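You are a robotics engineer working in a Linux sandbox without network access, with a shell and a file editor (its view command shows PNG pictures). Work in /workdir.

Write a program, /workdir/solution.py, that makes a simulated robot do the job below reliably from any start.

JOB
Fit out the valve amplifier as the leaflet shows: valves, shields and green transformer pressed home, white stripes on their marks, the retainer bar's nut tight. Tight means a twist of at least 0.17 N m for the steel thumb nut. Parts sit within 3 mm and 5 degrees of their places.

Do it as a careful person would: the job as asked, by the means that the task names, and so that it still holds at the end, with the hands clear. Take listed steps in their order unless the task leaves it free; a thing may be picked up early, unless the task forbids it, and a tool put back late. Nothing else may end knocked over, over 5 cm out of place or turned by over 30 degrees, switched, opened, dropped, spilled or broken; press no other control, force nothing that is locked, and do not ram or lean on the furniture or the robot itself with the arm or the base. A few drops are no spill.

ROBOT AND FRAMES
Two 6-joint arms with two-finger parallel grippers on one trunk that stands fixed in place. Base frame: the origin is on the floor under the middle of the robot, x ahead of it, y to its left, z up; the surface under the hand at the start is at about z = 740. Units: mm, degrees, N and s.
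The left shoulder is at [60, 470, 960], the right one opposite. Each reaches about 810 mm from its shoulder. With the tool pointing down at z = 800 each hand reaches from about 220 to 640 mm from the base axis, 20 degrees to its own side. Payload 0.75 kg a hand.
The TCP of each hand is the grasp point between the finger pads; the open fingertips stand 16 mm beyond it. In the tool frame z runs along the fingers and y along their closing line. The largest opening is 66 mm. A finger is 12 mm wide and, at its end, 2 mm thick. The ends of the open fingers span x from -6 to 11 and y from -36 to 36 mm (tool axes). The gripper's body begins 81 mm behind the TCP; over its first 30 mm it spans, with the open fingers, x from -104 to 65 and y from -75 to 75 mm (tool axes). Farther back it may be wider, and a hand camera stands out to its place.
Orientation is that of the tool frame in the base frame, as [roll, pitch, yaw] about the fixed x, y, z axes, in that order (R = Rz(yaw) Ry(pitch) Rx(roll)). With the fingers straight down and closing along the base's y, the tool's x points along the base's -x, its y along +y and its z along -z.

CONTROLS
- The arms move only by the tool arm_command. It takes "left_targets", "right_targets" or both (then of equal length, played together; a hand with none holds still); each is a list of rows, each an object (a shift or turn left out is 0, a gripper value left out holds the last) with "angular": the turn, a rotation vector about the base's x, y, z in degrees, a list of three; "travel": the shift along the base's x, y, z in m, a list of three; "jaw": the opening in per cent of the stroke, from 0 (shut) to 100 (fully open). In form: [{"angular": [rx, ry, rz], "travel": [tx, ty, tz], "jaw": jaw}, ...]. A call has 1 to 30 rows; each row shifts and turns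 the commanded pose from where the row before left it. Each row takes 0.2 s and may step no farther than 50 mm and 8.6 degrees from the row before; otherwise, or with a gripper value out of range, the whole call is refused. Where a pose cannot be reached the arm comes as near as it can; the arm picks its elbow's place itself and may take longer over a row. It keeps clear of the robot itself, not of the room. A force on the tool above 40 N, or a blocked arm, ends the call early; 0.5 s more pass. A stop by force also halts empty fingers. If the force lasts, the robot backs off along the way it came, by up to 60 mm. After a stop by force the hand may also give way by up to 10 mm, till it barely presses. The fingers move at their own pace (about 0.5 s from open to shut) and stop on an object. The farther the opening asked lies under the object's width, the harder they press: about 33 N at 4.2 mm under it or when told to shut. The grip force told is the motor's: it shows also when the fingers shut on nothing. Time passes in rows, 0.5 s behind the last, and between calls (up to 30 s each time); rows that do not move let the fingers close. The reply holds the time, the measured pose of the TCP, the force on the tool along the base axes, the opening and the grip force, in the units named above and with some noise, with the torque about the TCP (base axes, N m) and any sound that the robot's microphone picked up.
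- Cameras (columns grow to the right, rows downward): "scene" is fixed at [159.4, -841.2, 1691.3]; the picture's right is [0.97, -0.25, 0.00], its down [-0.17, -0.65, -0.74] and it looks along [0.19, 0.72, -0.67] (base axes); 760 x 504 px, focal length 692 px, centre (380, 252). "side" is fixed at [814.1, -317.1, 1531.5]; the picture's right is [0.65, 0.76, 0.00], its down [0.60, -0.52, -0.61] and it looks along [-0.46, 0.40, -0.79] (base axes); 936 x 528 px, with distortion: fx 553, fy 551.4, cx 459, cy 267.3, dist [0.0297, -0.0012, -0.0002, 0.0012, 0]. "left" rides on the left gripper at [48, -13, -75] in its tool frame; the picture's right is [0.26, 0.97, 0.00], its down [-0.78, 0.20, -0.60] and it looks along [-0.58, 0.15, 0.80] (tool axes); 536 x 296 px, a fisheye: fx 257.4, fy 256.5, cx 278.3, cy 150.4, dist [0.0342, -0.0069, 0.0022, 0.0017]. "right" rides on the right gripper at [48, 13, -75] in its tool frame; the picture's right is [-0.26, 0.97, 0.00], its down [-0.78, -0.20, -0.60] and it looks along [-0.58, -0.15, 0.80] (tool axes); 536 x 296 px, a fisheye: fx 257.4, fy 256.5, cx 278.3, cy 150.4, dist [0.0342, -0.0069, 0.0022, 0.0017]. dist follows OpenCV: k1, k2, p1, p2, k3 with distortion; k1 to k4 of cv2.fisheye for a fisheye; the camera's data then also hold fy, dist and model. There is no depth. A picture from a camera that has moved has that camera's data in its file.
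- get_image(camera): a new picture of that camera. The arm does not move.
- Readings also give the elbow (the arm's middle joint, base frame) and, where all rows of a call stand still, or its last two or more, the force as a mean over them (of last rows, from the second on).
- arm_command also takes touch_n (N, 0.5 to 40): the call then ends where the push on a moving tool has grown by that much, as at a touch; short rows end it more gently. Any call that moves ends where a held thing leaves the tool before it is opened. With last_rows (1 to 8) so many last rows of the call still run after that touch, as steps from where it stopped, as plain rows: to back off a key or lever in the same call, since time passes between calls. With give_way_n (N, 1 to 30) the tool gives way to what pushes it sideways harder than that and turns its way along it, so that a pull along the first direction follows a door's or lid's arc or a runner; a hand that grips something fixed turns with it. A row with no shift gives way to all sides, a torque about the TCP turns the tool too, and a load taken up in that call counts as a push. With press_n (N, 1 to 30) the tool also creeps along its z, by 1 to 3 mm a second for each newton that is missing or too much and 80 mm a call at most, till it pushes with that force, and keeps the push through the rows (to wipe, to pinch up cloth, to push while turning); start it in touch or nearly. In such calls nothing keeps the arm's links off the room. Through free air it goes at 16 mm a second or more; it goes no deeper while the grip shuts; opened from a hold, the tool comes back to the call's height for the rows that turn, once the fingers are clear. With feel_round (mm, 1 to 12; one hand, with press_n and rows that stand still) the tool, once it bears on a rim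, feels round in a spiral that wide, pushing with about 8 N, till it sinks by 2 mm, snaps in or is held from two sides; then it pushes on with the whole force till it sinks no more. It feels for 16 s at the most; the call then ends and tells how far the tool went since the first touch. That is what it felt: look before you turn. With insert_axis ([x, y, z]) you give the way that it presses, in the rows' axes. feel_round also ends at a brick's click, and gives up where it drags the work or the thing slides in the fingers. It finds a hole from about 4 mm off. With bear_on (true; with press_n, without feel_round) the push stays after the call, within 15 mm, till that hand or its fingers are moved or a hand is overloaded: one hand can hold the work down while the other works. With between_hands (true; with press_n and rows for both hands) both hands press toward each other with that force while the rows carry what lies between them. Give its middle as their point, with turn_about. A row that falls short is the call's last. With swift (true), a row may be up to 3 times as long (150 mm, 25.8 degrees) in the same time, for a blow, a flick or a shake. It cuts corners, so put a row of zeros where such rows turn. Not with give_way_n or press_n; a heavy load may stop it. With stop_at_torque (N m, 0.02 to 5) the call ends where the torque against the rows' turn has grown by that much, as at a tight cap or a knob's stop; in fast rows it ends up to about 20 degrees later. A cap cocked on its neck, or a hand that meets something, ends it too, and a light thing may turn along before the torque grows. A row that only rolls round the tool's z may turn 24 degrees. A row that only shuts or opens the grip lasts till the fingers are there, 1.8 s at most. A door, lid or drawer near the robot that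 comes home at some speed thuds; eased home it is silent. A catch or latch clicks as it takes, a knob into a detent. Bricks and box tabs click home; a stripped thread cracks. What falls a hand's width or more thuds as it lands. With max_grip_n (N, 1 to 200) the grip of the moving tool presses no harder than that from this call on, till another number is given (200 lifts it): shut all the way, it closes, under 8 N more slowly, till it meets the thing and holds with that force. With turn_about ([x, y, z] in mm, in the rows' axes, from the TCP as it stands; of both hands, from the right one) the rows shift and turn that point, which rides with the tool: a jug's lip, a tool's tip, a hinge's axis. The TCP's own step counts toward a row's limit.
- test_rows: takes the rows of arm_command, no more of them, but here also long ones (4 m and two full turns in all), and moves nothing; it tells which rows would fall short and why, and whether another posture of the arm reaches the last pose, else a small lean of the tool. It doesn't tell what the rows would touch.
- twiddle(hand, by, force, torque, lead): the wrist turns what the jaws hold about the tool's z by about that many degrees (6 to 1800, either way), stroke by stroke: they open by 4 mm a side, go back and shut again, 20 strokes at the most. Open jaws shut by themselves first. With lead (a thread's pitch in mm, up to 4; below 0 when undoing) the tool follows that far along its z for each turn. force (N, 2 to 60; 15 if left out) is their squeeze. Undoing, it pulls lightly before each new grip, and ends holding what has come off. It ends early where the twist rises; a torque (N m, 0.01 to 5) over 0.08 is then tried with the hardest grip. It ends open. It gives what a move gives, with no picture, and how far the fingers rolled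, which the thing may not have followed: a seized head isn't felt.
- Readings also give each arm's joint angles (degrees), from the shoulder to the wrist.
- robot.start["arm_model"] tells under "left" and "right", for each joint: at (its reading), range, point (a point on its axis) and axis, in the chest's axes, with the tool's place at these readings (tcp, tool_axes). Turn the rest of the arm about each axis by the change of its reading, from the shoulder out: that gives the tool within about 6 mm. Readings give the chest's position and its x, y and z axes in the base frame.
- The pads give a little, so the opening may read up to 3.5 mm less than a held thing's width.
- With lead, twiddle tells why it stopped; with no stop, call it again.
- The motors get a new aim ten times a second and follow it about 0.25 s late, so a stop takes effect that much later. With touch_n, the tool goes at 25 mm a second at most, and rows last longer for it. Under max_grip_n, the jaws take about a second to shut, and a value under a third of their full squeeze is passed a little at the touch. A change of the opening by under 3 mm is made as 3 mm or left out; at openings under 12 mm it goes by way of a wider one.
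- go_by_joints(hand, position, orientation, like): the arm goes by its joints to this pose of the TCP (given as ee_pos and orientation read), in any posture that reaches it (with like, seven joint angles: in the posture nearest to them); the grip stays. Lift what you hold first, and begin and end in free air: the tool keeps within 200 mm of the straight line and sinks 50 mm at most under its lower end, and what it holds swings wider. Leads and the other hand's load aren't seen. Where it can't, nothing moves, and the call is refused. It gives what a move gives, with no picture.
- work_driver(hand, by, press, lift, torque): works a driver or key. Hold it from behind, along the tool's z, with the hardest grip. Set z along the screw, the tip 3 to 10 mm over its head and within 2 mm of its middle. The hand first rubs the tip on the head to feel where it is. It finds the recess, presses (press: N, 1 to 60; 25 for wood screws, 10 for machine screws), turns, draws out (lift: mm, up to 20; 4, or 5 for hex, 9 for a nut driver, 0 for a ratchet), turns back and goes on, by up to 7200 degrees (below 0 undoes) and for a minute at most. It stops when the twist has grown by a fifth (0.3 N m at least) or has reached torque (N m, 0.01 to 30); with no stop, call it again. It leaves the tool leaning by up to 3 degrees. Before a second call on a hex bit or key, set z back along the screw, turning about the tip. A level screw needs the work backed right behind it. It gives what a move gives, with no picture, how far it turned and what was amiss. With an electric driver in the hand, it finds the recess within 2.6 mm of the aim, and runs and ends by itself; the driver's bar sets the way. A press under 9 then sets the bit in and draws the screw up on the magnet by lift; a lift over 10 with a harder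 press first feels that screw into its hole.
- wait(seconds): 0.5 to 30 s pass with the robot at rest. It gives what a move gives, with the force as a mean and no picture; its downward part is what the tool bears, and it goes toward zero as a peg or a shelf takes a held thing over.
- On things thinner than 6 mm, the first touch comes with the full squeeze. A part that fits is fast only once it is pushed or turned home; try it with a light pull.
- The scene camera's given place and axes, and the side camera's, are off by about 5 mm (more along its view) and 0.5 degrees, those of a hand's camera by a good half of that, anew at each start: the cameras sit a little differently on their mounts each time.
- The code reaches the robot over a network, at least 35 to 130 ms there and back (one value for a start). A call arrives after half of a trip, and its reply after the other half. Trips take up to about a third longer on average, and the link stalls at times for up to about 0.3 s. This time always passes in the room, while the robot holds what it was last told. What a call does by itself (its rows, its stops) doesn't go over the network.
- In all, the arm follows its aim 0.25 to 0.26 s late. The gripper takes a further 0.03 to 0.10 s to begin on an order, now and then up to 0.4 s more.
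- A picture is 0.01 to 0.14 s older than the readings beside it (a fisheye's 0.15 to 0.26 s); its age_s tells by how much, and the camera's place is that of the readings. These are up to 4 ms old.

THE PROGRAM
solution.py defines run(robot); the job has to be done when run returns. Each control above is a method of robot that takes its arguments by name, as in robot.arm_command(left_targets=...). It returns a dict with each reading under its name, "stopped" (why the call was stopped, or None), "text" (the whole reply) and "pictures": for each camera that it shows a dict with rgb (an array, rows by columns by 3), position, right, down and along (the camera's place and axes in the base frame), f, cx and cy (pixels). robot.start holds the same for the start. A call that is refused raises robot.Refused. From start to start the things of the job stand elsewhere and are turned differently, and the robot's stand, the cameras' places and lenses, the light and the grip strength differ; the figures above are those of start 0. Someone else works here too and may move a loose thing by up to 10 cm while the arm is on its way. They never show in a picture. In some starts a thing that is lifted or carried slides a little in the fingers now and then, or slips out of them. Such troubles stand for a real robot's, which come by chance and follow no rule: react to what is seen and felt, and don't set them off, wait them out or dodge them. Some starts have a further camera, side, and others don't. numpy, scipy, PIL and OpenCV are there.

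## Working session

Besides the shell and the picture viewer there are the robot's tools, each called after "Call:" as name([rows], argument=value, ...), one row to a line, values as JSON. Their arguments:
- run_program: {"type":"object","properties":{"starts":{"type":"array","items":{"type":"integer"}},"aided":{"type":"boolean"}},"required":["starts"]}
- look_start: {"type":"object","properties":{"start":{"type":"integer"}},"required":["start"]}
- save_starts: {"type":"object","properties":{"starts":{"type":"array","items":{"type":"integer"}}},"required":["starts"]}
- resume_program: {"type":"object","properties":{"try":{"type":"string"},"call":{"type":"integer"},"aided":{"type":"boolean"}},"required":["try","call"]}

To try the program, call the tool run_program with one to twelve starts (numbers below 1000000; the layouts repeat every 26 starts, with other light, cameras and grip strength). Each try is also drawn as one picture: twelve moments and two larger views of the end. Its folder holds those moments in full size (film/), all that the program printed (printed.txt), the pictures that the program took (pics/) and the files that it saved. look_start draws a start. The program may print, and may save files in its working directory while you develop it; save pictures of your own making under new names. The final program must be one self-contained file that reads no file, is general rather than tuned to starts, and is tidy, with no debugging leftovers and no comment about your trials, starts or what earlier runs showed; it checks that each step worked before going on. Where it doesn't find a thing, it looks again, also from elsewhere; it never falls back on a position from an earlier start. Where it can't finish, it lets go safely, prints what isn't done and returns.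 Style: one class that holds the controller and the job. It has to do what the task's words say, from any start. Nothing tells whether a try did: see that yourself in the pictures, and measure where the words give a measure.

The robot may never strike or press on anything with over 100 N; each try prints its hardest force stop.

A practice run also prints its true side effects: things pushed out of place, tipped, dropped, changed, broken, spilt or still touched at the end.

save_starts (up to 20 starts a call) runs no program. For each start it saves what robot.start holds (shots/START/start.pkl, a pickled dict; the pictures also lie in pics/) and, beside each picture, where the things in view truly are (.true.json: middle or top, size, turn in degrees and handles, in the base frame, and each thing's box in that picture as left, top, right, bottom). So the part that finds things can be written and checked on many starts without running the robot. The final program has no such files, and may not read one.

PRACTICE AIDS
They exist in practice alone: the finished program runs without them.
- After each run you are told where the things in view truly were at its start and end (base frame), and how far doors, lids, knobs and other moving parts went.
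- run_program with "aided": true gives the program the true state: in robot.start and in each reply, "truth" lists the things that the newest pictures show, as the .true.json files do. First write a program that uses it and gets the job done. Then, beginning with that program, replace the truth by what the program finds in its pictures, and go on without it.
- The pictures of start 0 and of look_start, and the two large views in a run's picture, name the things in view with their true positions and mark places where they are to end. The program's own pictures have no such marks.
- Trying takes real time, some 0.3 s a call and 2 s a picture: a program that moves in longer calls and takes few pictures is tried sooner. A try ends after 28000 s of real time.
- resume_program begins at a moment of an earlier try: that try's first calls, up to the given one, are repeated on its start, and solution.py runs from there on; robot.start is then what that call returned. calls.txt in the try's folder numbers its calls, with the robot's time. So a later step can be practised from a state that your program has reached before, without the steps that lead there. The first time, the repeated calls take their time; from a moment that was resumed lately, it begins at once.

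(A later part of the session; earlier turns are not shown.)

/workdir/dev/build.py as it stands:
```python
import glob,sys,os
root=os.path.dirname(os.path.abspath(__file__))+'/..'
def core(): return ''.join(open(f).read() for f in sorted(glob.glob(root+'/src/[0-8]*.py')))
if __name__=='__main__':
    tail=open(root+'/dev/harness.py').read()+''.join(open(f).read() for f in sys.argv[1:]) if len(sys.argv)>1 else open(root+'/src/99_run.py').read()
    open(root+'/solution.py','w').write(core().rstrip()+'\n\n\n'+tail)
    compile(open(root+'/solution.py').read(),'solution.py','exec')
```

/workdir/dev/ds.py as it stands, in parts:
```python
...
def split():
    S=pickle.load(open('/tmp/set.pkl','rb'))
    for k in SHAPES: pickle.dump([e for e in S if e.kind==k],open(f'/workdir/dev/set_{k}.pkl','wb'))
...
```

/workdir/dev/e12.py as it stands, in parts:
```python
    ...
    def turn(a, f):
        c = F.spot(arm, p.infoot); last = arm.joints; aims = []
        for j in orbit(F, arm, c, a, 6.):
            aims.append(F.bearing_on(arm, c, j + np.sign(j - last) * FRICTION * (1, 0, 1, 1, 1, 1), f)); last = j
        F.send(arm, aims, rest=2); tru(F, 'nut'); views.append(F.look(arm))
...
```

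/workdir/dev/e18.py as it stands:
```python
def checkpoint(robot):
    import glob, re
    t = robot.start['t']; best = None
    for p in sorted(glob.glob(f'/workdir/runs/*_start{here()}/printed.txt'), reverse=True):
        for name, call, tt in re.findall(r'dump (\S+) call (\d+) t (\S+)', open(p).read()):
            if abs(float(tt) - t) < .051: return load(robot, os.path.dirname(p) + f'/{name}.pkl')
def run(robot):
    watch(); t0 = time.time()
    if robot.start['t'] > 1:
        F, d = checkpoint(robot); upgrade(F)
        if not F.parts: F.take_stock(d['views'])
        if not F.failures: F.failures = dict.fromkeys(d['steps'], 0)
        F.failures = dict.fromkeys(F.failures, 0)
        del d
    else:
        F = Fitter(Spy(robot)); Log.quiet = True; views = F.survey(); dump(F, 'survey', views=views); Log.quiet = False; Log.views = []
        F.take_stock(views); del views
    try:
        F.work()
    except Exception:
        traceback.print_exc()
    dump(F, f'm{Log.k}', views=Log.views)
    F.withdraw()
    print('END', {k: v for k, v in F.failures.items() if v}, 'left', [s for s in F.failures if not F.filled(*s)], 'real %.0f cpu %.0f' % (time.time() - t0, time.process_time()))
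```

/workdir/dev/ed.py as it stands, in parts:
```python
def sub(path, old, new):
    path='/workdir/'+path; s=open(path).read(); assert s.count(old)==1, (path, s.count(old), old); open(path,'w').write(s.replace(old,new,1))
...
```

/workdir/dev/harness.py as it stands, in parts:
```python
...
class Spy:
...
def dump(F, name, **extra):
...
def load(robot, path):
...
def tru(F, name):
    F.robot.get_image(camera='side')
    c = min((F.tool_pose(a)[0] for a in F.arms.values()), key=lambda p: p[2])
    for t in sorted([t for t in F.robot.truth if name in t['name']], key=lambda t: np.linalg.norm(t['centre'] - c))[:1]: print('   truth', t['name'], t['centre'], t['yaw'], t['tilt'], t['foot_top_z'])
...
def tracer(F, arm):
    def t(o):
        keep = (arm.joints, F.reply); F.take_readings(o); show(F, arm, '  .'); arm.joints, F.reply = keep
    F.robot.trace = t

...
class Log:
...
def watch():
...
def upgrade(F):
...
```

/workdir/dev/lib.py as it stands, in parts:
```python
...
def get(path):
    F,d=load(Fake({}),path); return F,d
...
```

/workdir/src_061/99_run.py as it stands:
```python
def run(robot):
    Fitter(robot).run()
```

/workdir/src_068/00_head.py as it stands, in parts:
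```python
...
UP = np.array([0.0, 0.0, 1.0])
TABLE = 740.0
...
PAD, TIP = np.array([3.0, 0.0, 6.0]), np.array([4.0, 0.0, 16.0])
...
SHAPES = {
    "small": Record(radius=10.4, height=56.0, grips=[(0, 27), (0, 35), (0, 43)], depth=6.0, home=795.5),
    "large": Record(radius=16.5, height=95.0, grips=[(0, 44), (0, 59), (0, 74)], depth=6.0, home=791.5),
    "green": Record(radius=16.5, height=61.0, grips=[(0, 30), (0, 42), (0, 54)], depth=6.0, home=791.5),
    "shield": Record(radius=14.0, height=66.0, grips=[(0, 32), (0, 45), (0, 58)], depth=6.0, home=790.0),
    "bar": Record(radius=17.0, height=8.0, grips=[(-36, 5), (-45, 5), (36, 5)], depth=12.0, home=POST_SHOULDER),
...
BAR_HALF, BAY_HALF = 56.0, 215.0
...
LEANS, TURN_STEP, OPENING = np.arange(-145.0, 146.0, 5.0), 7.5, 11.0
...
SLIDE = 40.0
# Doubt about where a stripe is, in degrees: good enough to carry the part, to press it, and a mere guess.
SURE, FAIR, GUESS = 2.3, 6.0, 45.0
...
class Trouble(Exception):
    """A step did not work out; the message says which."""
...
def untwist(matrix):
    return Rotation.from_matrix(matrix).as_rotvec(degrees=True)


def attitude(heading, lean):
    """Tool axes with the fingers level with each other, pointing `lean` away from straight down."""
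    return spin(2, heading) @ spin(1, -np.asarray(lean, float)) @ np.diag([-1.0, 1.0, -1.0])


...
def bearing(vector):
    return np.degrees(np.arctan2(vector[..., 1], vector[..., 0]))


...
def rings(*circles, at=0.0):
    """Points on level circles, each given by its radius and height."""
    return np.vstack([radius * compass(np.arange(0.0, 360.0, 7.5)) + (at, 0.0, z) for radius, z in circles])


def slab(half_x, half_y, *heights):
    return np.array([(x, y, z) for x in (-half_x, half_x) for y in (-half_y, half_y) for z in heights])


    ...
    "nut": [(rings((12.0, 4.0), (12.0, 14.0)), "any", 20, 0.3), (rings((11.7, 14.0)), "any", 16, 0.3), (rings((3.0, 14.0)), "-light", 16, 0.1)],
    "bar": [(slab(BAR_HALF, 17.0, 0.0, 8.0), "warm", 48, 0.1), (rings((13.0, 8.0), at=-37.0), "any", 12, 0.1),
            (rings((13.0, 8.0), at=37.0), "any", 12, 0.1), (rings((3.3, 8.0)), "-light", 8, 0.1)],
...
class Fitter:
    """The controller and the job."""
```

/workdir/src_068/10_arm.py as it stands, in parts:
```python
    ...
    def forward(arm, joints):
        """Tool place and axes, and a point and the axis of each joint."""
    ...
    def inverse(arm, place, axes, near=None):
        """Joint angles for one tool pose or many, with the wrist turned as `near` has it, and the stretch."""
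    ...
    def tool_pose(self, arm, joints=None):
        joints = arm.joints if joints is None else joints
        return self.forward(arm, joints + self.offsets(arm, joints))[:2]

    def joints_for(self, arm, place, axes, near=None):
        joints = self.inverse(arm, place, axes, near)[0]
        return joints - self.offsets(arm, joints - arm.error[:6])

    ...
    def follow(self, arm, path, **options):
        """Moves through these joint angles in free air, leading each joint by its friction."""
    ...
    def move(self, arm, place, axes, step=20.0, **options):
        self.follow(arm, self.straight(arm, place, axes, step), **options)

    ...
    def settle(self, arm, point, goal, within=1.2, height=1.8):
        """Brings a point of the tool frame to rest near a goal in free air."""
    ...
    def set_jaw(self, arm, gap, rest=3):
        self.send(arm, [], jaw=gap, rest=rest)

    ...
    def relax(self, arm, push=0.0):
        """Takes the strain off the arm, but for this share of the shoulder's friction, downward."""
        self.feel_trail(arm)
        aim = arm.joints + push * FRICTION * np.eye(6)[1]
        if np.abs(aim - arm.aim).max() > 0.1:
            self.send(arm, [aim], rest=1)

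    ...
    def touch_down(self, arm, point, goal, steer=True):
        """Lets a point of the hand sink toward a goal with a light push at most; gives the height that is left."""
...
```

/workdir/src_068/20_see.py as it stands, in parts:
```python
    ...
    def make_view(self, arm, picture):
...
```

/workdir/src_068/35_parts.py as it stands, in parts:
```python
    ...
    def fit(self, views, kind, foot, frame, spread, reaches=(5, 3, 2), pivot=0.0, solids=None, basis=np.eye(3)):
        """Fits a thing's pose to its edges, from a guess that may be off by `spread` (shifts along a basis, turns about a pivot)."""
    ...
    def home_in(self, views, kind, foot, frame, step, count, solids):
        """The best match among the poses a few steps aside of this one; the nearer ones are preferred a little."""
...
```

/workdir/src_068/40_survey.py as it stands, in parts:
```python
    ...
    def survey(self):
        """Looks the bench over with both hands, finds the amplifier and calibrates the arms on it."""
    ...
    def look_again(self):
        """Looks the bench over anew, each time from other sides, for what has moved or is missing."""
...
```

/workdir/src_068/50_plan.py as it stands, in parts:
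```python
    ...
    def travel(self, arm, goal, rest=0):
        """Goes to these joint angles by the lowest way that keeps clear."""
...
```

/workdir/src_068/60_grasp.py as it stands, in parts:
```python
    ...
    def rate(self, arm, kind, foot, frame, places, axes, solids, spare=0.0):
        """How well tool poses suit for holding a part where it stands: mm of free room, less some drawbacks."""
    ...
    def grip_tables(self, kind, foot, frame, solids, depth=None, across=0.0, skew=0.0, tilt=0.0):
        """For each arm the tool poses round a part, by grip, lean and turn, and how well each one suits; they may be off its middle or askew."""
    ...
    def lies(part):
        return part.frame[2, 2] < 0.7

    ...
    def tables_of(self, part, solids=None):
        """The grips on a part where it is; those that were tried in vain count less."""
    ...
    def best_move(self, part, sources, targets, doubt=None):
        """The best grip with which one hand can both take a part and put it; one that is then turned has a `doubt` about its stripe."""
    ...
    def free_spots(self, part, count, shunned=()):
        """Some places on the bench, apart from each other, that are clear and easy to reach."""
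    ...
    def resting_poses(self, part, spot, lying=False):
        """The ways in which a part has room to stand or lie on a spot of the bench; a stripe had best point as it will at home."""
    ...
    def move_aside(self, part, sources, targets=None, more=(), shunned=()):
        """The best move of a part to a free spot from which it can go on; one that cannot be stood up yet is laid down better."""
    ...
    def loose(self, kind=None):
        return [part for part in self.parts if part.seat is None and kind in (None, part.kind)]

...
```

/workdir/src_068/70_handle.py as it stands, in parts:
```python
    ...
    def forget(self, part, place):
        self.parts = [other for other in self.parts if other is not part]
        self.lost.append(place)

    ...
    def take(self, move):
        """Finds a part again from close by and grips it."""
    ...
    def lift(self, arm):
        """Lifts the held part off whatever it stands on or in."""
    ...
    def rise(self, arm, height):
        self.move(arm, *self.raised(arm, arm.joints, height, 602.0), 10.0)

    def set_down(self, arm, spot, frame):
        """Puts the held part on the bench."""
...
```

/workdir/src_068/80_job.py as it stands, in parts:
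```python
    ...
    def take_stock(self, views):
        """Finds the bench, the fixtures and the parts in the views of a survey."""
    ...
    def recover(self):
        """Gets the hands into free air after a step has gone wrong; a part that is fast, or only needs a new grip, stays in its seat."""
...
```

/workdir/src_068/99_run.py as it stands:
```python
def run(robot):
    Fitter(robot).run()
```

View /tmp/m.png

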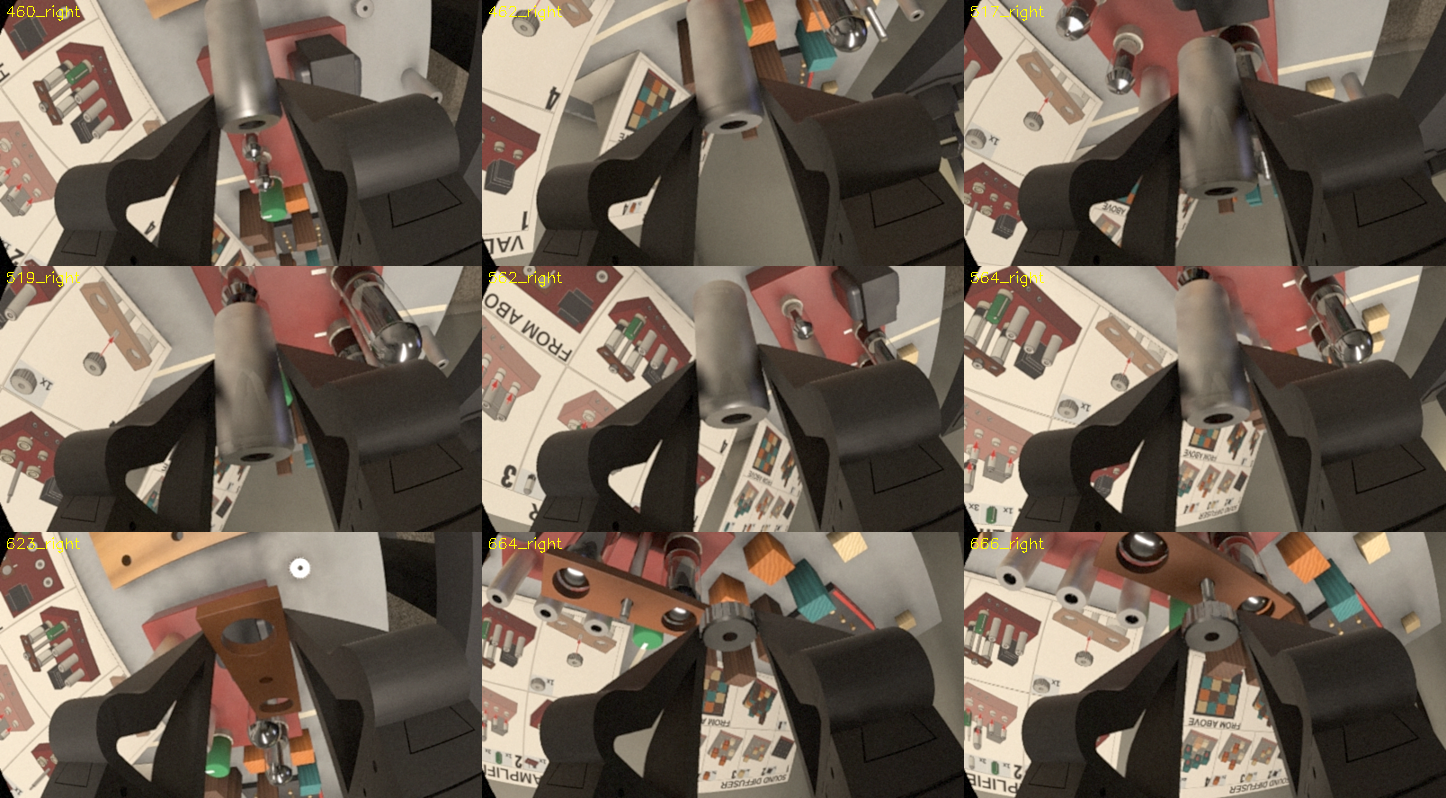

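```bash
cd /workdir && python3 - <<'EOF'
import sys; sys.path.insert(0,'dev')
from ed import sub
open('src/72_roll.py','w').write('''
    # ---------------------------------------------------------------- turning the nut over

    def rolling_place(self, arm, pad):
        """A free spot and a heading at which the hand can swing through the whole of ROLL just over the bench."""
        headings, options = np.arange(0.0, 360.0, 15.0), []
        axes = attitude(headings[:, None], np.linspace(*ROLL, 9))
        for spot in self.free_spots(arm.holds, 8):
            places = spot + HUB * UP - axes @ pad
            merit = self.rate(arm, "nut", spot, np.eye(3), places, axes, self.solids(arm.holds)).min(1)
            merit -= 0.1 * np.abs(np.diff(self.inverse(arm, places, axes)[0], axis=1)).max((1, 2))
            options.append((merit.max(), spot, headings[merit.argmax()]))
        merit, spot, heading = max(options, key=lambda option: option[0], default=(-99.0, None, None))
        if merit < -8.0:
            raise Trouble("there is no room to turn the thumb nut over")
        return spot, heading

    def lean_about(self, arm, point, goal, heading, leans):
        """Swings the hand from one lean to another, with a point of it kept at a goal."""
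        joints, path = arm.joints, []
        for axes in attitude(heading, np.linspace(*leans, int(np.ptp(leans) / 5.0) + 2)):
            joints = self.joints_for(arm, goal - axes @ point, axes, joints)
            path.append(joints)
        self.follow(arm, path, rest=2)

    def turn_over(self, arm):
        """Sets down a nut that is held upside down and rolls it over its rim, with a new grip for each quarter turn."""
        part, pad = arm.holds, np.array([PAD[0], 0.0, 11.0])
        (spot, heading), upward = self.rolling_place(arm, pad), part.inside[1][:, 2]
        middle, lean = part.inside[0] + 9.0 * upward, np.degrees(np.arctan2(-upward[0], -upward[2]))
        self.travel(arm, self.joints_for(arm, spot + 30.0 * UP - attitude(heading, lean) @ middle, attitude(heading, lean)), rest=1)
        arm.holds = None
        self.forget(part, spot)
        for height in RIM_MIDDLES:
            axes = attitude(heading, lean)
            self.move(arm, spot + (height + 7.0) * UP - axes @ middle, axes, 6.0, rest=2)
            self.touch_down(arm, middle, spot + (height - 8.0) * UP)
            spot = self.spot(arm, middle) - height * UP
            self.relax(arm, 0.8)
            self.set_jaw(arm, 2.0 * SHAPES["nut"].radius + OPENING, 2)
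            if height == RIM_MIDDLES[-1]:
                break
            self.lean_about(arm, pad, spot + (HUB + 6.0) * UP, heading, (lean, ROLL[0]))
            self.settle(arm, pad, spot + HUB * UP)
            self.set_jaw(arm, 0.0)
            if abs(arm.gap - 2.0 * SHAPES["nut"].radius + 1.0) > 3.5:
                self.set_jaw(arm, 2.0 * SHAPES["nut"].radius + OPENING)
                raise Trouble("the thumb nut got away as it was turned over")
            place, axes = self.tool_pose(arm)
            middle, lean = (spot + height * UP - place) @ axes * (1, 0, 1), ROLL[1]
            self.lean_about(arm, middle, spot + 28.0 * UP, heading, ROLL)
        self.rise(arm, TABLE + 60.0)
''')
sub('src/00_head.py', "# Doubt about where a stripe is", """# Turning the nut over: the hand's leans, the height of its pads, and that of the middle of the rim on the face, on edge and on the collar.
ROLL, HUB, RIM_MIDDLES = (48.0, -36.0), 11.5, (5.0, 12.0, 9.0)
# Doubt about where a stripe is""")
open('dev/e21.py','w').write('''
def lay(F, part, shun):
    solids, src, best = F.solids(part), F.tables_of(part), None
    for spot in F.free_spots(part, 6):
        for pose in F.resting_poses(part, spot, True):
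            m = F.best_move(part, src, F.grip_tables(part.kind, *pose, solids)); m.aside = pose
            if best is None or m.merit > best.merit: best = m
    print('lay', best.merit, best.aside[0], bearing(best.aside[1][:, 2]))
    if best.merit < 0: return
    F.take(best); F.lift(best.arm); F.set_down(best.arm, *best.aside)
def run(robot):
    open('/workdir/dev/e21.py').read()
    watch(); F = Fitter(Spy(robot)); Log.quiet = True; views = F.survey(); Log.quiet = False; Log.views = []
    F.take_stock(views); del views
    try:
        part = F.loose('nut')[0]; m = F.move_aside(part, F.tables_of(part)); print('nut merit', m.merit)
        F.take(m); F.lift(m.arm); tracer(F, m.arm); globals()['RIM_MIDDLES'] = (9.0, 12.0, 5.0)
        print('place', F.rolling_place(m.arm, np.array([3, 0, 11.])), m.arm.holds.inside)
        F.turn_over(m.arm); F.robot.trace = None; tru(F, 'nut'); globals()['RIM_MIDDLES'] = (5.0, 12.0, 9.0)
        F.fixtures.append(np.array([*F.lost[-1][:2], 0, 0, 0, 25, TABLE + 14]))
        for part in sorted(F.loose('shield'), key=lambda p: -max(t.merit.max() for t in F.tables_of(p)))[:2]:
            try: lay(F, part, ())
            except Trouble as e: print(e); F.recover()
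        F.fixtures.pop()
        lying = [p for p in F.loose('shield') if F.lies(p)]
        for p in lying: F.forget(p, p.foot)
        dump(F, 'laid', views=Log.views); Log.views = []
        F.look_again()
        dump(F, 'seen', views=Log.views, truth=F.robot.truth, lying=lying)
    except Exception:
        traceback.print_exc()
''')
EOF
cd dev && export PYTHONPATH=$PYTHONPATH:. && python3 - <<'EOF'
from lib import *
print(attitude(0.,20.).T@UP, attitude(np.arange(3.)[:,None],np.arange(4.)).shape)
for p in sorted(glob.glob('/workdir/runs/05[4-9]_start*/m*.pkl'))[-6:]:
    F,d=get(p); upgrade(F) if 'upgrade' in globals() else None
    for arm in F.arms.values():
        nut=[q for q in F.parts if q.kind=='nut']
        if not nut: continue
        arm.holds=nut[0]
        try: print(p[-22:],arm.side,F.rolling_place(arm,np.array([3,0,11.])))
        except Exception as e: print(p[-22:],arm.side,repr(e))
        arm.holds=None
EOF
sed -n '/def tdir/,$p' harness.py | head -40
```

```text
[-0.34  0.   -0.94] (3, 4, 3, 3)
uns/058_start29/m4.pkl left (array([328.  , 213.37, 740.  ]), np.float64(255.0))
uns/058_start29/m4.pkl right (array([ 368.  , -136.63,  740.  ]), np.float64(105.0))
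uns/058_start29/m5.pkl left (array([328.  , 213.37, 740.  ]), np.float64(255.0))
uns/058_start29/m5.pkl right (array([ 368.  , -136.63,  740.  ]), np.float64(105.0))
uns/058_start29/m6.pkl left (array([328.  , 213.37, 740.  ]), np.float64(255.0))
uns/058_start29/m6.pkl right (array([ 368.  , -136.63,  740.  ]), np.float64(105.0))
uns/058_start29/m7.pkl left (array([328.  , 213.37, 740.  ]), np.float64(255.0))
uns/058_start29/m7.pkl right (array([ 368.  , -136.63,  740.  ]), np.float64(105.0))
uns/058_start29/m8.pkl left (array([328.  , 213.37, 740.  ]), np.float64(255.0))
uns/058_start29/m8.pkl right (array([ 368.  , -136.63,  740.  ]), np.float64(105.0))
uns/059_start29/m1.pkl left (array([328.  , 213.37, 740.  ]), np.float64(255.0))
uns/059_start29/m1.pkl right (array([ 368.  , -136.63,  740.  ]), np.float64(105.0))
def tdir(F, p):
    q = sorted([t for t in F.robot.truth or [] if NAMES[p.kind].split()[0] in t['name']], key=lambda t: np.linalg.norm(t['centre'] - p.foot - 30 * UP))
    return q and (wrap(q[0]['yaw'] - 90), q[0]['tilt'])
def upgrade(F):
    for k, v in dict(lost=[], rounds=0, failures={}, near=getattr(F, "front", 240) + 35).items(): F.__dict__.setdefault(k, v)
    F.pops = []
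    if not hasattr(F, 'rack'):
        F.rack = next((r for r in F.fixtures if r[3] == 105), np.array([0., 0, 0, 105, 55, 0, 762]))
    if not any(r is F.rack for r in F.fixtures): F.fixtures.append(F.rack)
    F.__dict__.setdefault('pushed', False)
    for p in F.parts:
        if not hasattr(p, 'doubt'): p.doubt = 5. if p.stripe_known else np.inf
        p.doubt = min(p.doubt, GUESS)
        for k, v in dict(seat=p.home, others=None, turned=0., tried=[], merit=0., sense=0.3).items(): p.__dict__.setdefault(k, v)
    for a in F.arms.values():
        a.__dict__.setdefault('amp', F.amp)
        if not hasattr(a, 'view'): a.view = [s.view for s in F.sightings if s.view.arm is a][-1]
def here():
    return int(os.getcwd().split('start')[-1].split('_')[0])
```

```bash
cd /workdir && python3 dev/build.py dev/e18.py dev/e21.py
```

```text
(no output)
```

Call:
run_program(starts=[104,111,114,117], aided=true)

```text
start 104: the program ran to its end; ended at 127 s after 77 calls; force stops 0; side effects: va nut is still touched; picture: runs/070_start104/film.png
truly, at the start (base frame, mm): valve amplifier middle [461.0, 57.0, 822.0], turned -93.0 degrees; retainer bar middle [317.0, -125.0, 756.0], turned -80.0 degrees; large valve middle [610.0, -66.0, 787.0], turned -35.0 degrees; large valve middle [622.0, -154.0, 787.0], turned 85.0 degrees; small valve middle [604.0, -13.0, 768.0], turned -164.0 degrees; small valve middle [271.0, -24.0, 768.0], turned -52.0 degrees; small valve middle [561.0, -206.0, 768.0], turned 65.0 degrees; green transformer middle [393.0, -161.0, 781.0], turned -65.0 degrees; valve shield middle [309.0, 85.0, 773.0], turned 87.0 degrees; valve shield middle [326.0, 140.0, 773.0], turned -177.0 degrees; valve shield middle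 [342.0, 202.0, 773.0], turned 31.0 degrees; steel thumb nut middle [263.0, 230.0, 747.0], turned -92.0 degrees; orange block middle [410.0, 263.0, 765.0], turned -94.0 degrees; short cream block middle [330.0, 263.0, 752.0], turned -90.0 degrees; orange block middle [490.0, 263.0, 765.0], turned -88.0 degrees; teal block middle [410.0, 337.0, 777.0], turned -98.0 degrees
truly, at the end (base frame, mm): valve amplifier middle [461.0, 57.0, 822.0], turned -93.0 degrees; retainer bar middle [317.0, -125.0, 756.0], turned -80.0 degrees; large valve middle [610.0, -66.0, 787.0], turned -35.0 degrees; large valve middle [622.0, -154.0, 787.0], turned 85.0 degrees; small valve middle [604.0, -13.0, 768.0], turned -164.0 degrees; small valve middle [271.0, -24.0, 768.0], turned -52.0 degrees; small valve middle [561.0, -206.0, 768.0], turned 65.0 degrees; green transformer middle [393.0, -161.0, 781.0], turned -65.0 degrees; valve shield middle [309.0, 85.0, 773.0], turned 87.0 degrees; valve shield middle [326.0, 140.0, 773.0], turned -177.0 degrees; valve shield middle [342.0, 202.0, 773.0], turned 31.0 degrees; steel thumb nut middle [263.0, 230.0, 783.0], turned -99.0 degrees; short cream block middle [330.0, 263.0, 752.0], turned -90.0 degrees; short cream block middle [330.0, 337.0, 752.0], turned -97.0 degrees; orange block middle [410.0, 263.0, 765.0], turned -94.0 degrees; teal block middle [410.0, 337.0, 777.0], turned -98.0 degrees
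  #67 find_rack(0) [463.3,-133.8,-0.4] true []
  #67 read_stripe(0) doubt 8.0 dir -154.7 true (-155.0, 0)
  #67 read_stripe(0) doubt 45.0 dir -9.0 true (-5.0, 0)
  #67 read_stripe(0) doubt 6.5 dir -124.2 true (-125.0, 0)
  #67 take_stock(0) bar[312.,-127.,750.]1.10 green[388.,-164.,750.]1.21 large[618.,-158.,738.]1.00 large[605.,-69.,739.]0.89 shield[321.,137.,740.]1.21 shield[337.,200.,740.]1.19 shield[304.,83.,740.]1.16 small[266.,-26.,740.]1.02 small[599.,-16.,739.]0.88 small[557.,-210.,739.]0.87 nut[259.,229.,740.]1.08
nut merit 9.85375085453124
  #70 confirm(0) v0 score 1.23 moved [0.1,0.,0.3] z 739.9 tilt [-0.,-0.]
  #74 confirm(0) v1 score 1.02 moved [-0.5,0.1,0.8] z 740.7 tilt [-0.1,0.1]
  #77 inspect(1) v2 share 0.51/0.51 change [-0.1,0.6,-1.,-0.3,0.] gap 22.8
Traceback (most recent call last):
  File "solution.py", line 2668, in run
    print('place', F.rolling_place(m.arm, np.array([3, 0, 11.])), m.arm.holds.inside)
                   ~~~~~~~~~~~~~~~^^^^^^^^^^^^^^^^^^^^^^^^^^^^^^
  File "solution.py", line 1974, in rolling_place
    raise Trouble("there is no room to turn the thumb nut over")
<run_path>.Trouble: there is no room to turn the thumb nut over

start 111: the program ran to its end; ended at 125 s after 78 calls; force stops 0; side effects: va nut is still touched; picture: runs/070_start111/film.png
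truly, at the start (base frame, mm): valve amplifier middle [483.0, 169.0, 822.0], turned 170.0 degrees; retainer bar middle [290.0, -72.0, 756.0], turned -93.0 degrees; large valve middle [333.0, 33.0, 787.0], turned 1.0 degrees; large valve middle [611.0, -95.0, 787.0], turned 159.0 degrees; small valve middle [299.0, -174.0, 768.0], turned -128.0 degrees; small valve middle [286.0, 40.0, 768.0], turned 45.0 degrees; small valve middle [321.0, 139.0, 768.0], turned 172.0 degrees; green transformer middle [383.0, -124.0, 781.0], turned -62.0 degrees; valve shield middle [312.0, 264.0, 773.0], turned 1.0 degrees; valve shield middle [581.0, 11.0, 773.0], turned -50.0 degrees; valve shield middle [418.0, 15.0, 773.0], turned 97.0 degrees; steel thumb nut middle [282.0, 17.0, 747.0], turned 136.0 degrees; orange block middle [410.0, 313.0, 765.0], turned -94.0 degrees; short cream block middle [330.0, 313.0, 752.0], turned -90.0 degrees; orange block middle [490.0, 313.0, 765.0], turned -88.0 degrees; wooden rest middle [290.0, -72.0, 746.0], turned -3.0 degrees
truly, at the end (base frame, mm): valve amplifier middle [483.0, 169.0, 822.0], turned 170.0 degrees; retainer bar middle [290.0, -72.0, 756.0], turned -93.0 degrees; large valve middle [333.0, 33.0, 787.0], turned 1.0 degrees; large valve middle [611.0, -95.0, 787.0], turned 159.0 degrees; small valve middle [299.0, -174.0, 768.0], turned -128.0 degrees; small valve middle [286.0, 40.0, 768.0], turned 45.0 degrees; small valve middle [321.0, 139.0, 768.0], turned 172.0 degrees; green transformer middle [383.0, -124.0, 781.0], turned -62.0 degrees; valve shield middle [312.0, 264.0, 773.0], turned 1.0 degrees; valve shield middle [581.0, 11.0, 773.0], turned -50.0 degrees; valve shield middle [418.0, 15.0, 773.0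], turned 97.0 degrees; steel thumb nut middle [279.0, 16.0, 781.0], turned 135.0 degrees; wooden rest middle [290.0, -72.0, 746.0], turned -3.0 degrees; valve rack middle [456.0, -91.0, 751.0], turned -87.0 degrees; short cream block middle [330.0, 313.0, 752.0], turned -90.0 degrees; teal block middle [410.0, 387.0, 777.0], turned -98.0 degrees
  #67 find_rack(0) [459.6,-90.1,3.] true []
  #67 read_stripe(0) doubt 7.8 dir -153.7 true (-152.0, 0)
  #67 read_stripe(0) doubt 6.2 dir -95.6 true (-89.0, 0)
  #67 read_stripe(0) doubt 45.0 dir -7.1 true (69.0, 0)
  #67 take_stock(0) bar[293.,-72.,751.]1.08 green[386.,-123.,753.]1.06 large[335.,34.,740.]1.03 large[614.,-92.,740.]0.82 shield[420.,16.,739.]1.09 shield[312.,265.,740.]1.06 shield[582.,13.,740.]0.98 small[322.,140.,740.]1.01 small[303.,-174.,740.]0.89 small[288.,40.,741.]0.88 nut[284.,16.,740.]1.10
nut merit 7.859306394899731
  #70 confirm(0) v0 score 0.98 moved [-4.2,2.4,0.4] z 740.0 tilt [-0.1,0.1]
  #73 confirm(0) v1 score 0.88 moved [0.9,1.1,1.3] z 741.3 tilt [-0.,0.2]
  #78 inspect(1) v2 share 0.92/0.92 change [0.,0.9,-0.,0.1,-0.] gap 23.7
Traceback (most recent call last):
  File "solution.py", line 2668, in run
    print('place', F.rolling_place(m.arm, np.array([3, 0, 11.])), m.arm.holds.inside)
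                   ~~~~~~~~~~~~~~~^^^^^^^^^^^^^^^^^^^^^^^^^^^^^^
  File "solution.py", line 1974, in rolling_place
    raise Trouble("there is no room to turn the thumb nut over")
<run_path>.Trouble: there is no room to turn the thumb nut over

start 114: the program ran to its end; ended at 427 s after 264 calls; force stops 0; side effects: none; picture: runs/070_start114/film.png
truly, at the start (base frame, mm): valve amplifier middle [549.0, -37.0, 822.0], turned -13.0 degrees; retainer bar middle [338.0, -291.0, 756.0], turned -81.0 degrees; large valve middle [631.0, -175.0, 787.0], turned 78.0 degrees; large valve middle [676.0, -246.0, 787.0], turned -70.0 degrees; small valve middle [371.0, -89.0, 768.0], turned 80.0 degrees; small valve middle [395.0, -356.0, 768.0], turned 86.0 degrees; small valve middle [373.0, -201.0, 768.0], turned -169.0 degrees; green transformer middle [458.0, -337.0, 781.0], turned -62.0 degrees; valve shield middle [368.0, 20.0, 773.0], turned 147.0 degrees; valve shield middle [369.0, -39.0, 773.0], turned -131.0 degrees; valve shield middle [310.0, -26.0, 773.0], turned 146.0 degrees; steel thumb nut middle [476.0, -170.0, 747.0], turned -20.0 degrees; short cream block middle [380.0, 113.0, 752.0], turned -90.0 degrees; orange block middle [460.0, 113.0, 765.0], turned -94.0 degrees; teal block middle [460.0, 187.0, 777.0], turned -98.0 degrees; short cream block middle [380.0, 187.0, 752.0], turned -97.0 degrees
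truly, at the end (base frame, mm): valve amplifier middle [549.0, -37.0, 822.0], turned -13.0 degrees; retainer bar middle [338.0, -291.0, 756.0], turned -82.0 degrees; large valve middle [631.0, -175.0, 787.0], turned 78.0 degrees; large valve middle [676.0, -246.0, 787.0], turned -70.0 degrees; small valve middle [371.0, -89.0, 768.0], turned 80.0 degrees; small valve middle [395.0, -356.0, 768.0], turned 86.0 degrees; small valve middle [373.0, -201.0, 768.0], turned -169.0 degrees; green transformer middle [458.0, -337.0, 781.0], turned -62.0 degrees; valve shield middle [321.0, -11.0, 755.0], turned 3.0 degrees; valve shield middle [369.0, -39.0, 773.0], turned -131.0 degrees; valve shield middle [559.0, -177.0, 755.0], turned -89.0 degrees; steel thumb nut middle [320.0, -201.0, 747.0], turned -136.0 degrees; teal block middle [460.0, 473.0, 777.0], turned -88.0 degrees; short cream block middle [380.0, 473.0, 752.0], turned -93.0 degrees; wooden rest middle [338.0, -291.0, 746.0], turned 9.0 degrees; mixer faceplate middle [515.0, -475.0, 751.0], turned -88.0 degrees
 -91.5 F [-7.  -3.  14.7] tq 4.1 -0.5 Tz -0.13 Tt -0.01 gap 22.7 33.0  
  #105 touch_down(3) [-0.,1.7,9.4]
  .        #106 t183.6 pad [ 316.69 -208.49  752.1 ] lean 35.6 roll -0.6 head -91.4 F [-3.4 -2.   4. ] tq 1.1 -0.6 Tz -0.20 Tt 0.04 gap 22.7 32.6  
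  .        #107 t184.9 pad [ 317.   -208.15  752.52] lean 35.7 roll -0.4 head -91.5 F [ 1.5 -0.9  2.3] tq 0.7 0.5 Tz 0.23 Tt -0.14 gap 34.7 0.1  
  .        #108 t186.7 pad [ 317.21 -208.67  794.59] lean 35.3 roll -0.7 head -91.5 F [ 6.5  2.  -9.3] tq -2.7 0.5 Tz -0.18 Tt 0.05 gap 34.7 0.2  
   truth steel thumb nut [320.0, -201.0, 747.0] -136.0 180 [740.0, 754.0]
lay 5.224236548696842 [ 590.21 -196.51  754.  ] 180.0
  #112 confirm(0) v3 score 1.14 moved [-0.4,-1.2,0.9] z 740.0 tilt [-0.3,-0.]
  #118 confirm(0) v4 score 1.26 moved [0.5,0.,-0.5] z 739.5 tilt [-0.8,0.]
  #123 inspect(1) v5 share 0.69/0.65 change [-0.4,-0.8,0.6,-0.2,-0.] gap 27.4
  #125 inspect(1) v6 share 0.47/0.47 change [-1.1,-0.4,1.7,0.1,-0.1] gap 27.4
  #135 touch_down(9) [-1.6,5.7,14.3]
lay 5.724152651521254 [317.21 -49.51 754.  ] 90.0
  #143 confirm(0) v7 score 1.12 moved [-0.8,-1.3,1.] z 739.9 tilt [-0.4,0.1]
  #149 confirm(0) v8 score 1.28 moved [-0.3,-0.1,-0.7] z 739.2 tilt [-0.6,0.1]
  #153 inspect(1) v9 share 0.69/0.69 change [0.1,-0.4,0.,-0.4,0.] gap 27.4
  #156 inspect(1) v10 share 0.53/0.54 change [0.7,-0.3,-0.7,-0.3,0.1] gap 27.4
  #161 touch_down(4) [2.5,-0.2,12.5]
dump laid call 164 t 287.5
  #264 follow_amp(0) [545.8,-44.5,790.] -13.6 share 0.91 true [([549.0, -37.0, 822.0], -13.0)]
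  #264 find_rack(0) [525.7,-309.9,2.] true []
  #264 confirm(0) v42 score 1.09 moved [-0.8,0.4,2.2] z 752.8 tilt [0.3,-0.5]
  #264 confirm(0) v38 score 1.24 moved [0.3,-0.8,-0.4] z 751.8 tilt [-0.6,0.3]
  #264 confirm(0) v42 score 1.01 moved [-0.5,0.,1.2] z 740.5 tilt [-0.5,-0.]
  #264 confirm(0) v41 score 0.87 moved [-1.2,0.6,1.3] z 740.5 tilt [-0.2,0.2]
  #264 confirm(0) v45 score 1.14 moved [-0.3,-0.,0.7] z 739.9 tilt [0.1,0.]
  #264 confirm(0) v43 score 1.03 moved [-0.1,-0.,1.5] z 741.6 tilt [-0.3,-0.1]
  #264 confirm(0) v45 score 0.95 moved [-0.1,0.2,1.3] z 740.9 tilt [-0.2,-0.3]
  #264 confirm(0) v38 score 0.76 moved [0.3,-0.5,-0.2] z 740.9 tilt [-0.5,0.2]
  #264 look_again(100) bar[332.,-295.,753.]1.09 green[452.,-343.,752.]1.24 large[627.,-182.,740.]1.01 large[671.,-253.,741.]0.87 shield[366.,-44.,740.]1.14 small[368.,-205.,742.]1.03 small[368.,-93.,741.]0.95 small[389.,-361.,741.]0.76 nut[315.,-204.,740.]0.91
dump seen call 264 t 427.2

start 117: the program ran to its end; ended at 126 s after 78 calls; force stops 0; side effects: va nut is still touched; picture: runs/070_start117/film.png
truly, at the start (base frame, mm): valve amplifier middle [510.0, 13.0, 822.0], turned -86.0 degrees; retainer bar middle [363.0, -177.0, 756.0], turned -84.0 degrees; large valve middle [308.0, -193.0, 787.0], turned 169.0 degrees; large valve middle [587.0, -227.0, 798.0], turned -41.0 degrees; small valve middle [301.0, -115.0, 768.0], turned 108.0 degrees; small valve middle [640.0, -214.0, 768.0], turned -173.0 degrees; small valve middle [340.0, -88.0, 768.0], turned -109.0 degrees; green transformer middle [437.0, -224.0, 781.0], turned -66.0 degrees; valve shield middle [326.0, 175.0, 773.0], turned -114.0 degrees; valve shield middle [380.0, 14.0, 773.0], turned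 105.0 degrees; valve shield middle [365.0, 108.0, 773.0], turned 118.0 degrees; steel thumb nut middle [430.0, 161.0, 747.0], turned 93.0 degrees; wooden rest middle [363.0, -177.0, 746.0], turned 6.0 degrees; valve rack middle [512.0, -196.0, 751.0], turned -91.0 degrees; short cream block middle [380.0, 213.0, 752.0], turned -90.0 degrees; orange block middle [460.0, 213.0, 765.0], turned -94.0 degrees
truly, at the end (base frame, mm): valve amplifier middle [510.0, 13.0, 822.0], turned -86.0 degrees; retainer bar middle [363.0, -177.0, 756.0], turned -84.0 degrees; large valve middle [308.0, -193.0, 787.0], turned 169.0 degrees; large valve middle [587.0, -227.0, 798.0], turned -41.0 degrees; small valve middle [301.0, -115.0, 768.0], turned 108.0 degrees; small valve middle [640.0, -214.0, 768.0], turned -173.0 degrees; small valve middle [340.0, -88.0, 768.0], turned -109.0 degrees; green transformer middle [437.0, -224.0, 781.0], turned -66.0 degrees; valve shield middle [326.0, 175.0, 773.0], turned -114.0 degrees; valve shield middle [380.0, 14.0, 773.0], turned 105.0 degrees; valve shield middle [365.0, 108.0, 773.0], turned 118.0 degrees; steel thumb nut middle [430.0, 161.0, 779.0], turned 91.0 degrees; orange block middle [460.0, 213.0, 765.0], turned -94.0 degrees; short cream block middle [380.0, 213.0, 752.0], turned -90.0 degrees; orange block middle [540.0, 213.0, 765.0], turned -88.0 degrees; teal block middle [460.0, 287.0, 777.0], turned -98.0 degrees
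  #67 find_rack(0) [512.9,-196.9,-1.3] true []
  #67 read_stripe(0) doubt 8.1 dir -157.6 true (-156.0, 0)
  #67 read_stripe(0) doubt 45.0 dir -17.6 true (-131.0, 0)
  #67 read_stripe(0) doubt 6.3 dir 81.3 true (79.0, 0)
  #67 take_stock(0) bar[364.,-178.,750.]1.16 green[437.,-226.,751.]1.13 large[587.,-229.,751.]0.92 large[309.,-194.,740.]0.90 shield[380.,14.,739.]1.20 shield[326.,175.,739.]1.19 shield[365.,108.,740.]1.17 small[301.,-115.,741.]1.02 small[340.,-89.,740.]0.99 small[640.,-216.,740.]0.87 nut[430.,161.,740.]1.05
nut merit 9.707454818536101
  #70 confirm(0) v0 score 1.05 moved [0.3,-0.1,-0.2] z 739.9 tilt [0.,0.]
  #75 confirm(0) v1 score 0.82 moved [0.3,0.3,0.9] z 740.8 tilt [0.,-0.]
  #78 inspect(1) v2 share 0.63/0.62 change [0.,0.7,-0.6,0.4,0.] gap 22.8
Traceback (most recent call last):
  File "solution.py", line 2668, in run
    print('place', F.rolling_place(m.arm, np.array([3, 0, 11.])), m.arm.holds.inside)
                   ~~~~~~~~~~~~~~~^^^^^^^^^^^^^^^^^^^^^^^^^^^^^^
  File "solution.py", line 1974, in rolling_place
    raise Trouble("there is no room to turn the thumb nut over")
<run_path>.Trouble: there is no room to turn the thumb nut over
```

```bash
cd /workdir && grep -n "^  \.\|touch_down\|place\|settle" runs/070_start114/printed.txt | head -40 | cut -c1-150 | awk 'NR%2==0' ; python3 - <<'EOF'
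import sys; sys.path.insert(0,'dev')
from ed import sub
sub('src/00_head.py', '''    "bar": [(slab(BAR_HALF''', '''    "upturned": [(rings((12.0, 0.0), (12.0, 10.0)), "any", 20, 0.3), (rings((11.7, 10.0)), "any", 16, 0.3), (rings((6.0, 10.0), (6.0, 14.0)), "any", 16, 0.1),
                 (rings((6.0, 14.0)), "any", 12, 0.1), (rings((3.0, 14.0)), "-light", 16, 0.1)],
    "bar": [(slab(BAR_HALF''')
EOF
cd dev && export PYTHONPATH=$PYTHONPATH:. && cat > t70.py <<'EOF'
from lib import *
from PIL import Image
def view_of(F, run, n):
    p=glob.glob(f'/workdir/runs/{run}/pics/{n:03d}_*.json')[0]; d=json.load(open(p)); side=p.split('_')[-1][:-5]; arm=F.arms[side]
    pic=dict(d, rgb=np.array(Image.open(p[:-5]+'.png').convert('RGB')))
    l,_,r=np.linalg.svd(np.array([d[k] for k in ('right','down','along')],float).T); C=l@r
    A=C@arm.mount[1].T; P=np.array(d['position'])-A@arm.mount[0]
    arm.joints=F.inverse_raw(arm,P,A) if hasattr(F,'inverse_raw') else None
    j=np.array([0,20,70,0,60,0.]) ; j=F.inverse(arm,P,A)[0]
    from scipy.optimize import least_squares
    j=least_squares(lambda q: np.r_[F.forward(arm,q)[0]-P, 3*untwist(F.forward(arm,q)[1]@A.T)], j).x
    arm.joints=j; arm.gap=23.
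    return F.make_view(arm,pic)
def judge(F,v,foot,frame):
    out=[]
    for kind,lift in (('nut',0),('upturned',4)):
        fits=[F.fit([v],kind,foot+(lift+dz)*frame[:,2],frame,(1.5,1.5,1.5,1.5,1.5,.01),(5,3,2),9.) for dz in (-2,0,2)]
        b=max(fits,key=lambda f:f.score); out+=[b.score,b.share]
    return np.array(out)
if __name__=='__main__':
    F,d=get('/workdir/runs/070_start114/seen.pkl')
    for run,ns,lean in (('069_start138',(1258,1260,1262),8),('069_start133',(865,867,889,891,893),35),('069_start135',(662,664,666),30)):
        for n in ns:
            v=view_of(F,run,n); P,A=v.tool; frame=np.eye(3); foot=P+A@(3,0,12)-11*UP
            f=F.fit([v],'nut',*F.home_in([v],'nut',foot,frame,1.5,3,()),(3,3,2,1,1,.01),(5,3,2),9.)
            print(run,n,(f.foot-foot).round(1),judge(F,v,f.foot,f.frame))
    R=[]
    for p in sorted(glob.glob('/workdir/runs/05[3-9]_start*/m*.pkl')+glob.glob('/workdir/runs/060_start*/m*.pkl')):
        try: F,d=get(p)
        except Exception as e: continue
        for v in d.get('views',[]):
            if getattr(v,'held',None) and v.held[0]=='nut' and v.gap<27: R.append(judge(F,v,*v.held[1:]))
        if len(R)>70: break
    R=np.array(R); print(len(R)); print(np.sort(R[:,2]-R[:,0]).round(2))
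EOF
time python3 t70.py
```

```text
13:  .        #79 t135.6 pad [ 351.92 -187.33  852.76] lean 9.2 roll -9.0 head -35.0 F [11.9 10.9 -4.2] tq -3.2 1.5 Tz -0.04 Tt 0.03 gap 23.7 32.9  
15:  .        #81 t140.4 pad [ 315.61 -204.21  763.52] lean 14.7 roll 0.1 head -90.1 F [2.5 2.2 5.1] tq 1.8 1.5 Tz -0.09 Tt 0.03 gap 23.7 32.3  
17:  .        #83 t142.9 pad [ 315.06 -206.16  755.85] lean 15.0 roll -0.3 head -90.0 F [-9.2 -6.8 14. ] tq 5.5 0.1 Tz 0.03 Tt -0.05 gap 23.7 33.0  
19:  .        #85 t145.4 pad [ 315.23 -205.94  755.63] lean 14.9 roll -0.3 head -89.8 F [-4.1 -0.7 17.4] tq 6.6 2.2 Tz -0.06 Tt -0.02 gap 23.4 32.5  
21:  .        #86 t146.4 pad [ 315.26 -205.86  755.85] lean 15.0 roll -0.3 head -89.8 F [-2.7 -3.2  0.4] tq 0.4 -0.6 Tz 0.05 Tt -0.02 gap 23.4 33.3  
23:  .        #88 t150.3 pad [ 317.79 -202.38  763.66] lean 47.8 roll 0.4 head -90.0 F [ -5.8 -11.    4.3] tq 1.7 -1.3 Tz 0.00 Tt -0.01 gap 35.4 0.1  
25:  #89 settle(1) MISS [0.8,1.,1.6]
27:  .        #91 t157.8 pad [ 315.09 -213.64  773.53] lean 36.0 roll -0.1 head -90.1 F [0.3 1.9 4.1] tq 1.2 0.8 Tz -0.02 Tt -0.07 gap 22.7 32.7  
29:  .        #93 t160.6 pad [ 315.11 -216.24  758.76] lean 35.5 roll -0.7 head -90.0 F [-7.6 -4.9  8.8] tq 2.2 -1.6 Tz 0.08 Tt -0.00 gap 22.7 33.4  
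31:  .        #95 t163.1 pad [ 316.78 -213.59  758.39] lean 35.1 roll 0.1 head -90.3 F [-5.9 -2.4 15.8] tq 4.5 0.1 Tz -0.27 Tt 0.10 gap 22.7 33.0  
33:  .        #96 t164.1 pad [ 317.03 -213.5   758.71] lean 35.3 roll 0.1 head -90.1 F [-3.6  1.1  3.8] tq 1.1 -0.3 Tz -0.17 Tt 0.03 gap 22.7 33.3  
35:  .        #98 t169.9 pad [ 318.59 -205.08  762.99] lean 48.0 roll 0.3 head -90.0 F [ -7.5 -13.8   4.4] tq 1.6 -1.9 Tz 0.01 Tt 0.00 gap 34.7 0.1  
37:  .        #100 t172.6 pad [ 316.24 -202.86  756.45] lean 48.0 roll 0.3 head -90.2 F [ -5.2 -12.3   6.4] tq 2.5 -1.1 Tz 0.05 Tt -0.01 gap 22.7 33.1
39:  .        #102 t178.9 pad [ 316.54 -209.92  757.69] lean 36.3 roll 0.0 head -89.8 F [-5.7 -3.6  7.7] tq 2.0 -1.1 Tz 0.21 Tt -0.10 gap 22.7 33.2  
41:  .        #104 t181.4 pad [ 316.51 -209.02  752.03] lean 35.3 roll -0.4 head -91.4 F [ -6.9 -10.6  17.3] tq 4.7 -1.2 Tz 0.27 Tt -0.15 gap 22.7 33.
43:  #105 touch_down(3) [-0.,1.7,9.4]
45:  .        #107 t184.9 pad [ 317.   -208.15  752.52] lean 35.7 roll -0.4 head -91.5 F [ 1.5 -0.9  2.3] tq 0.7 0.5 Tz 0.23 Tt -0.14 gap 34.7 0.1  
53:  #135 touch_down(9) [-1.6,5.7,14.3]
069_start138 1258 [-2.6 -1.1  0.2] [0.76 0.47 0.59 0.24]
069_start138 1260 [-1.6  2.1 -0.7] [0.67 0.53 1.06 0.62]
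069_start138 1262 [ 1.3 -1.  -1.1] [0.89 0.51 0.85 0.45]
069_start133 865 [ 3.  -5.   1.5] [1.3  0.92 0.75 0.45]
069_start133 867 [-5.2  5.   0.9] [0.47 0.26 0.51 0.31]
069_start133 889 [ 2.8 -2.3  1.8] [1.21 0.92 0.47 0.39]
069_start133 891 [ 1.5 -3.6  1.5] [1.26 0.95 0.7  0.46]
069_start133 893 [ 1.9 -4.   1.2] [1.23 0.97 0.59 0.37]
069_start135 662 [ 0.3 -0.7 -2. ] [1.26 0.97 0.59 0.47]
069_start135 664 [-1.  -1.6 -0.6] [1.2  0.82 0.54 0.42]
069_start135 666 [-0.2 -1.1 -1.3] [1.16 0.88 0.39 0.32]
72
[-0.84 -0.81 -0.8  -0.79 -0.79 -0.78 -0.78 -0.77 -0.75 -0.75 -0.74 -0.73 -0.72 -0.72 -0.71 -0.71 -0.7  -0.69 -0.68 -0.67 -0.67 -0.67 -0.66 -0.66 -0.65 -0.65 -0.65 -0.64
 -0.64 -0.64 -0.63 -0.63 -0.62 -0.62 -0.62 -0.62 -0.62 -0.61 -0.61 -0.61 -0.6  -0.59 -0.58 -0.58 -0.57 -0.57 -0.56 -0.56 -0.55 -0.53 -0.53 -0.53 -0.49 -0.48 -0.43 -0.42
 -0.41 -0.4  -0.33 -0.3  -0.29 -0.28 -0.28 -0.27 -0.26 -0.26 -0.17 -0.14 -0.1  -0.1   0.05  0.08]
real	1m58.239s
user	1m34.963s
sys	0m3.321s
```

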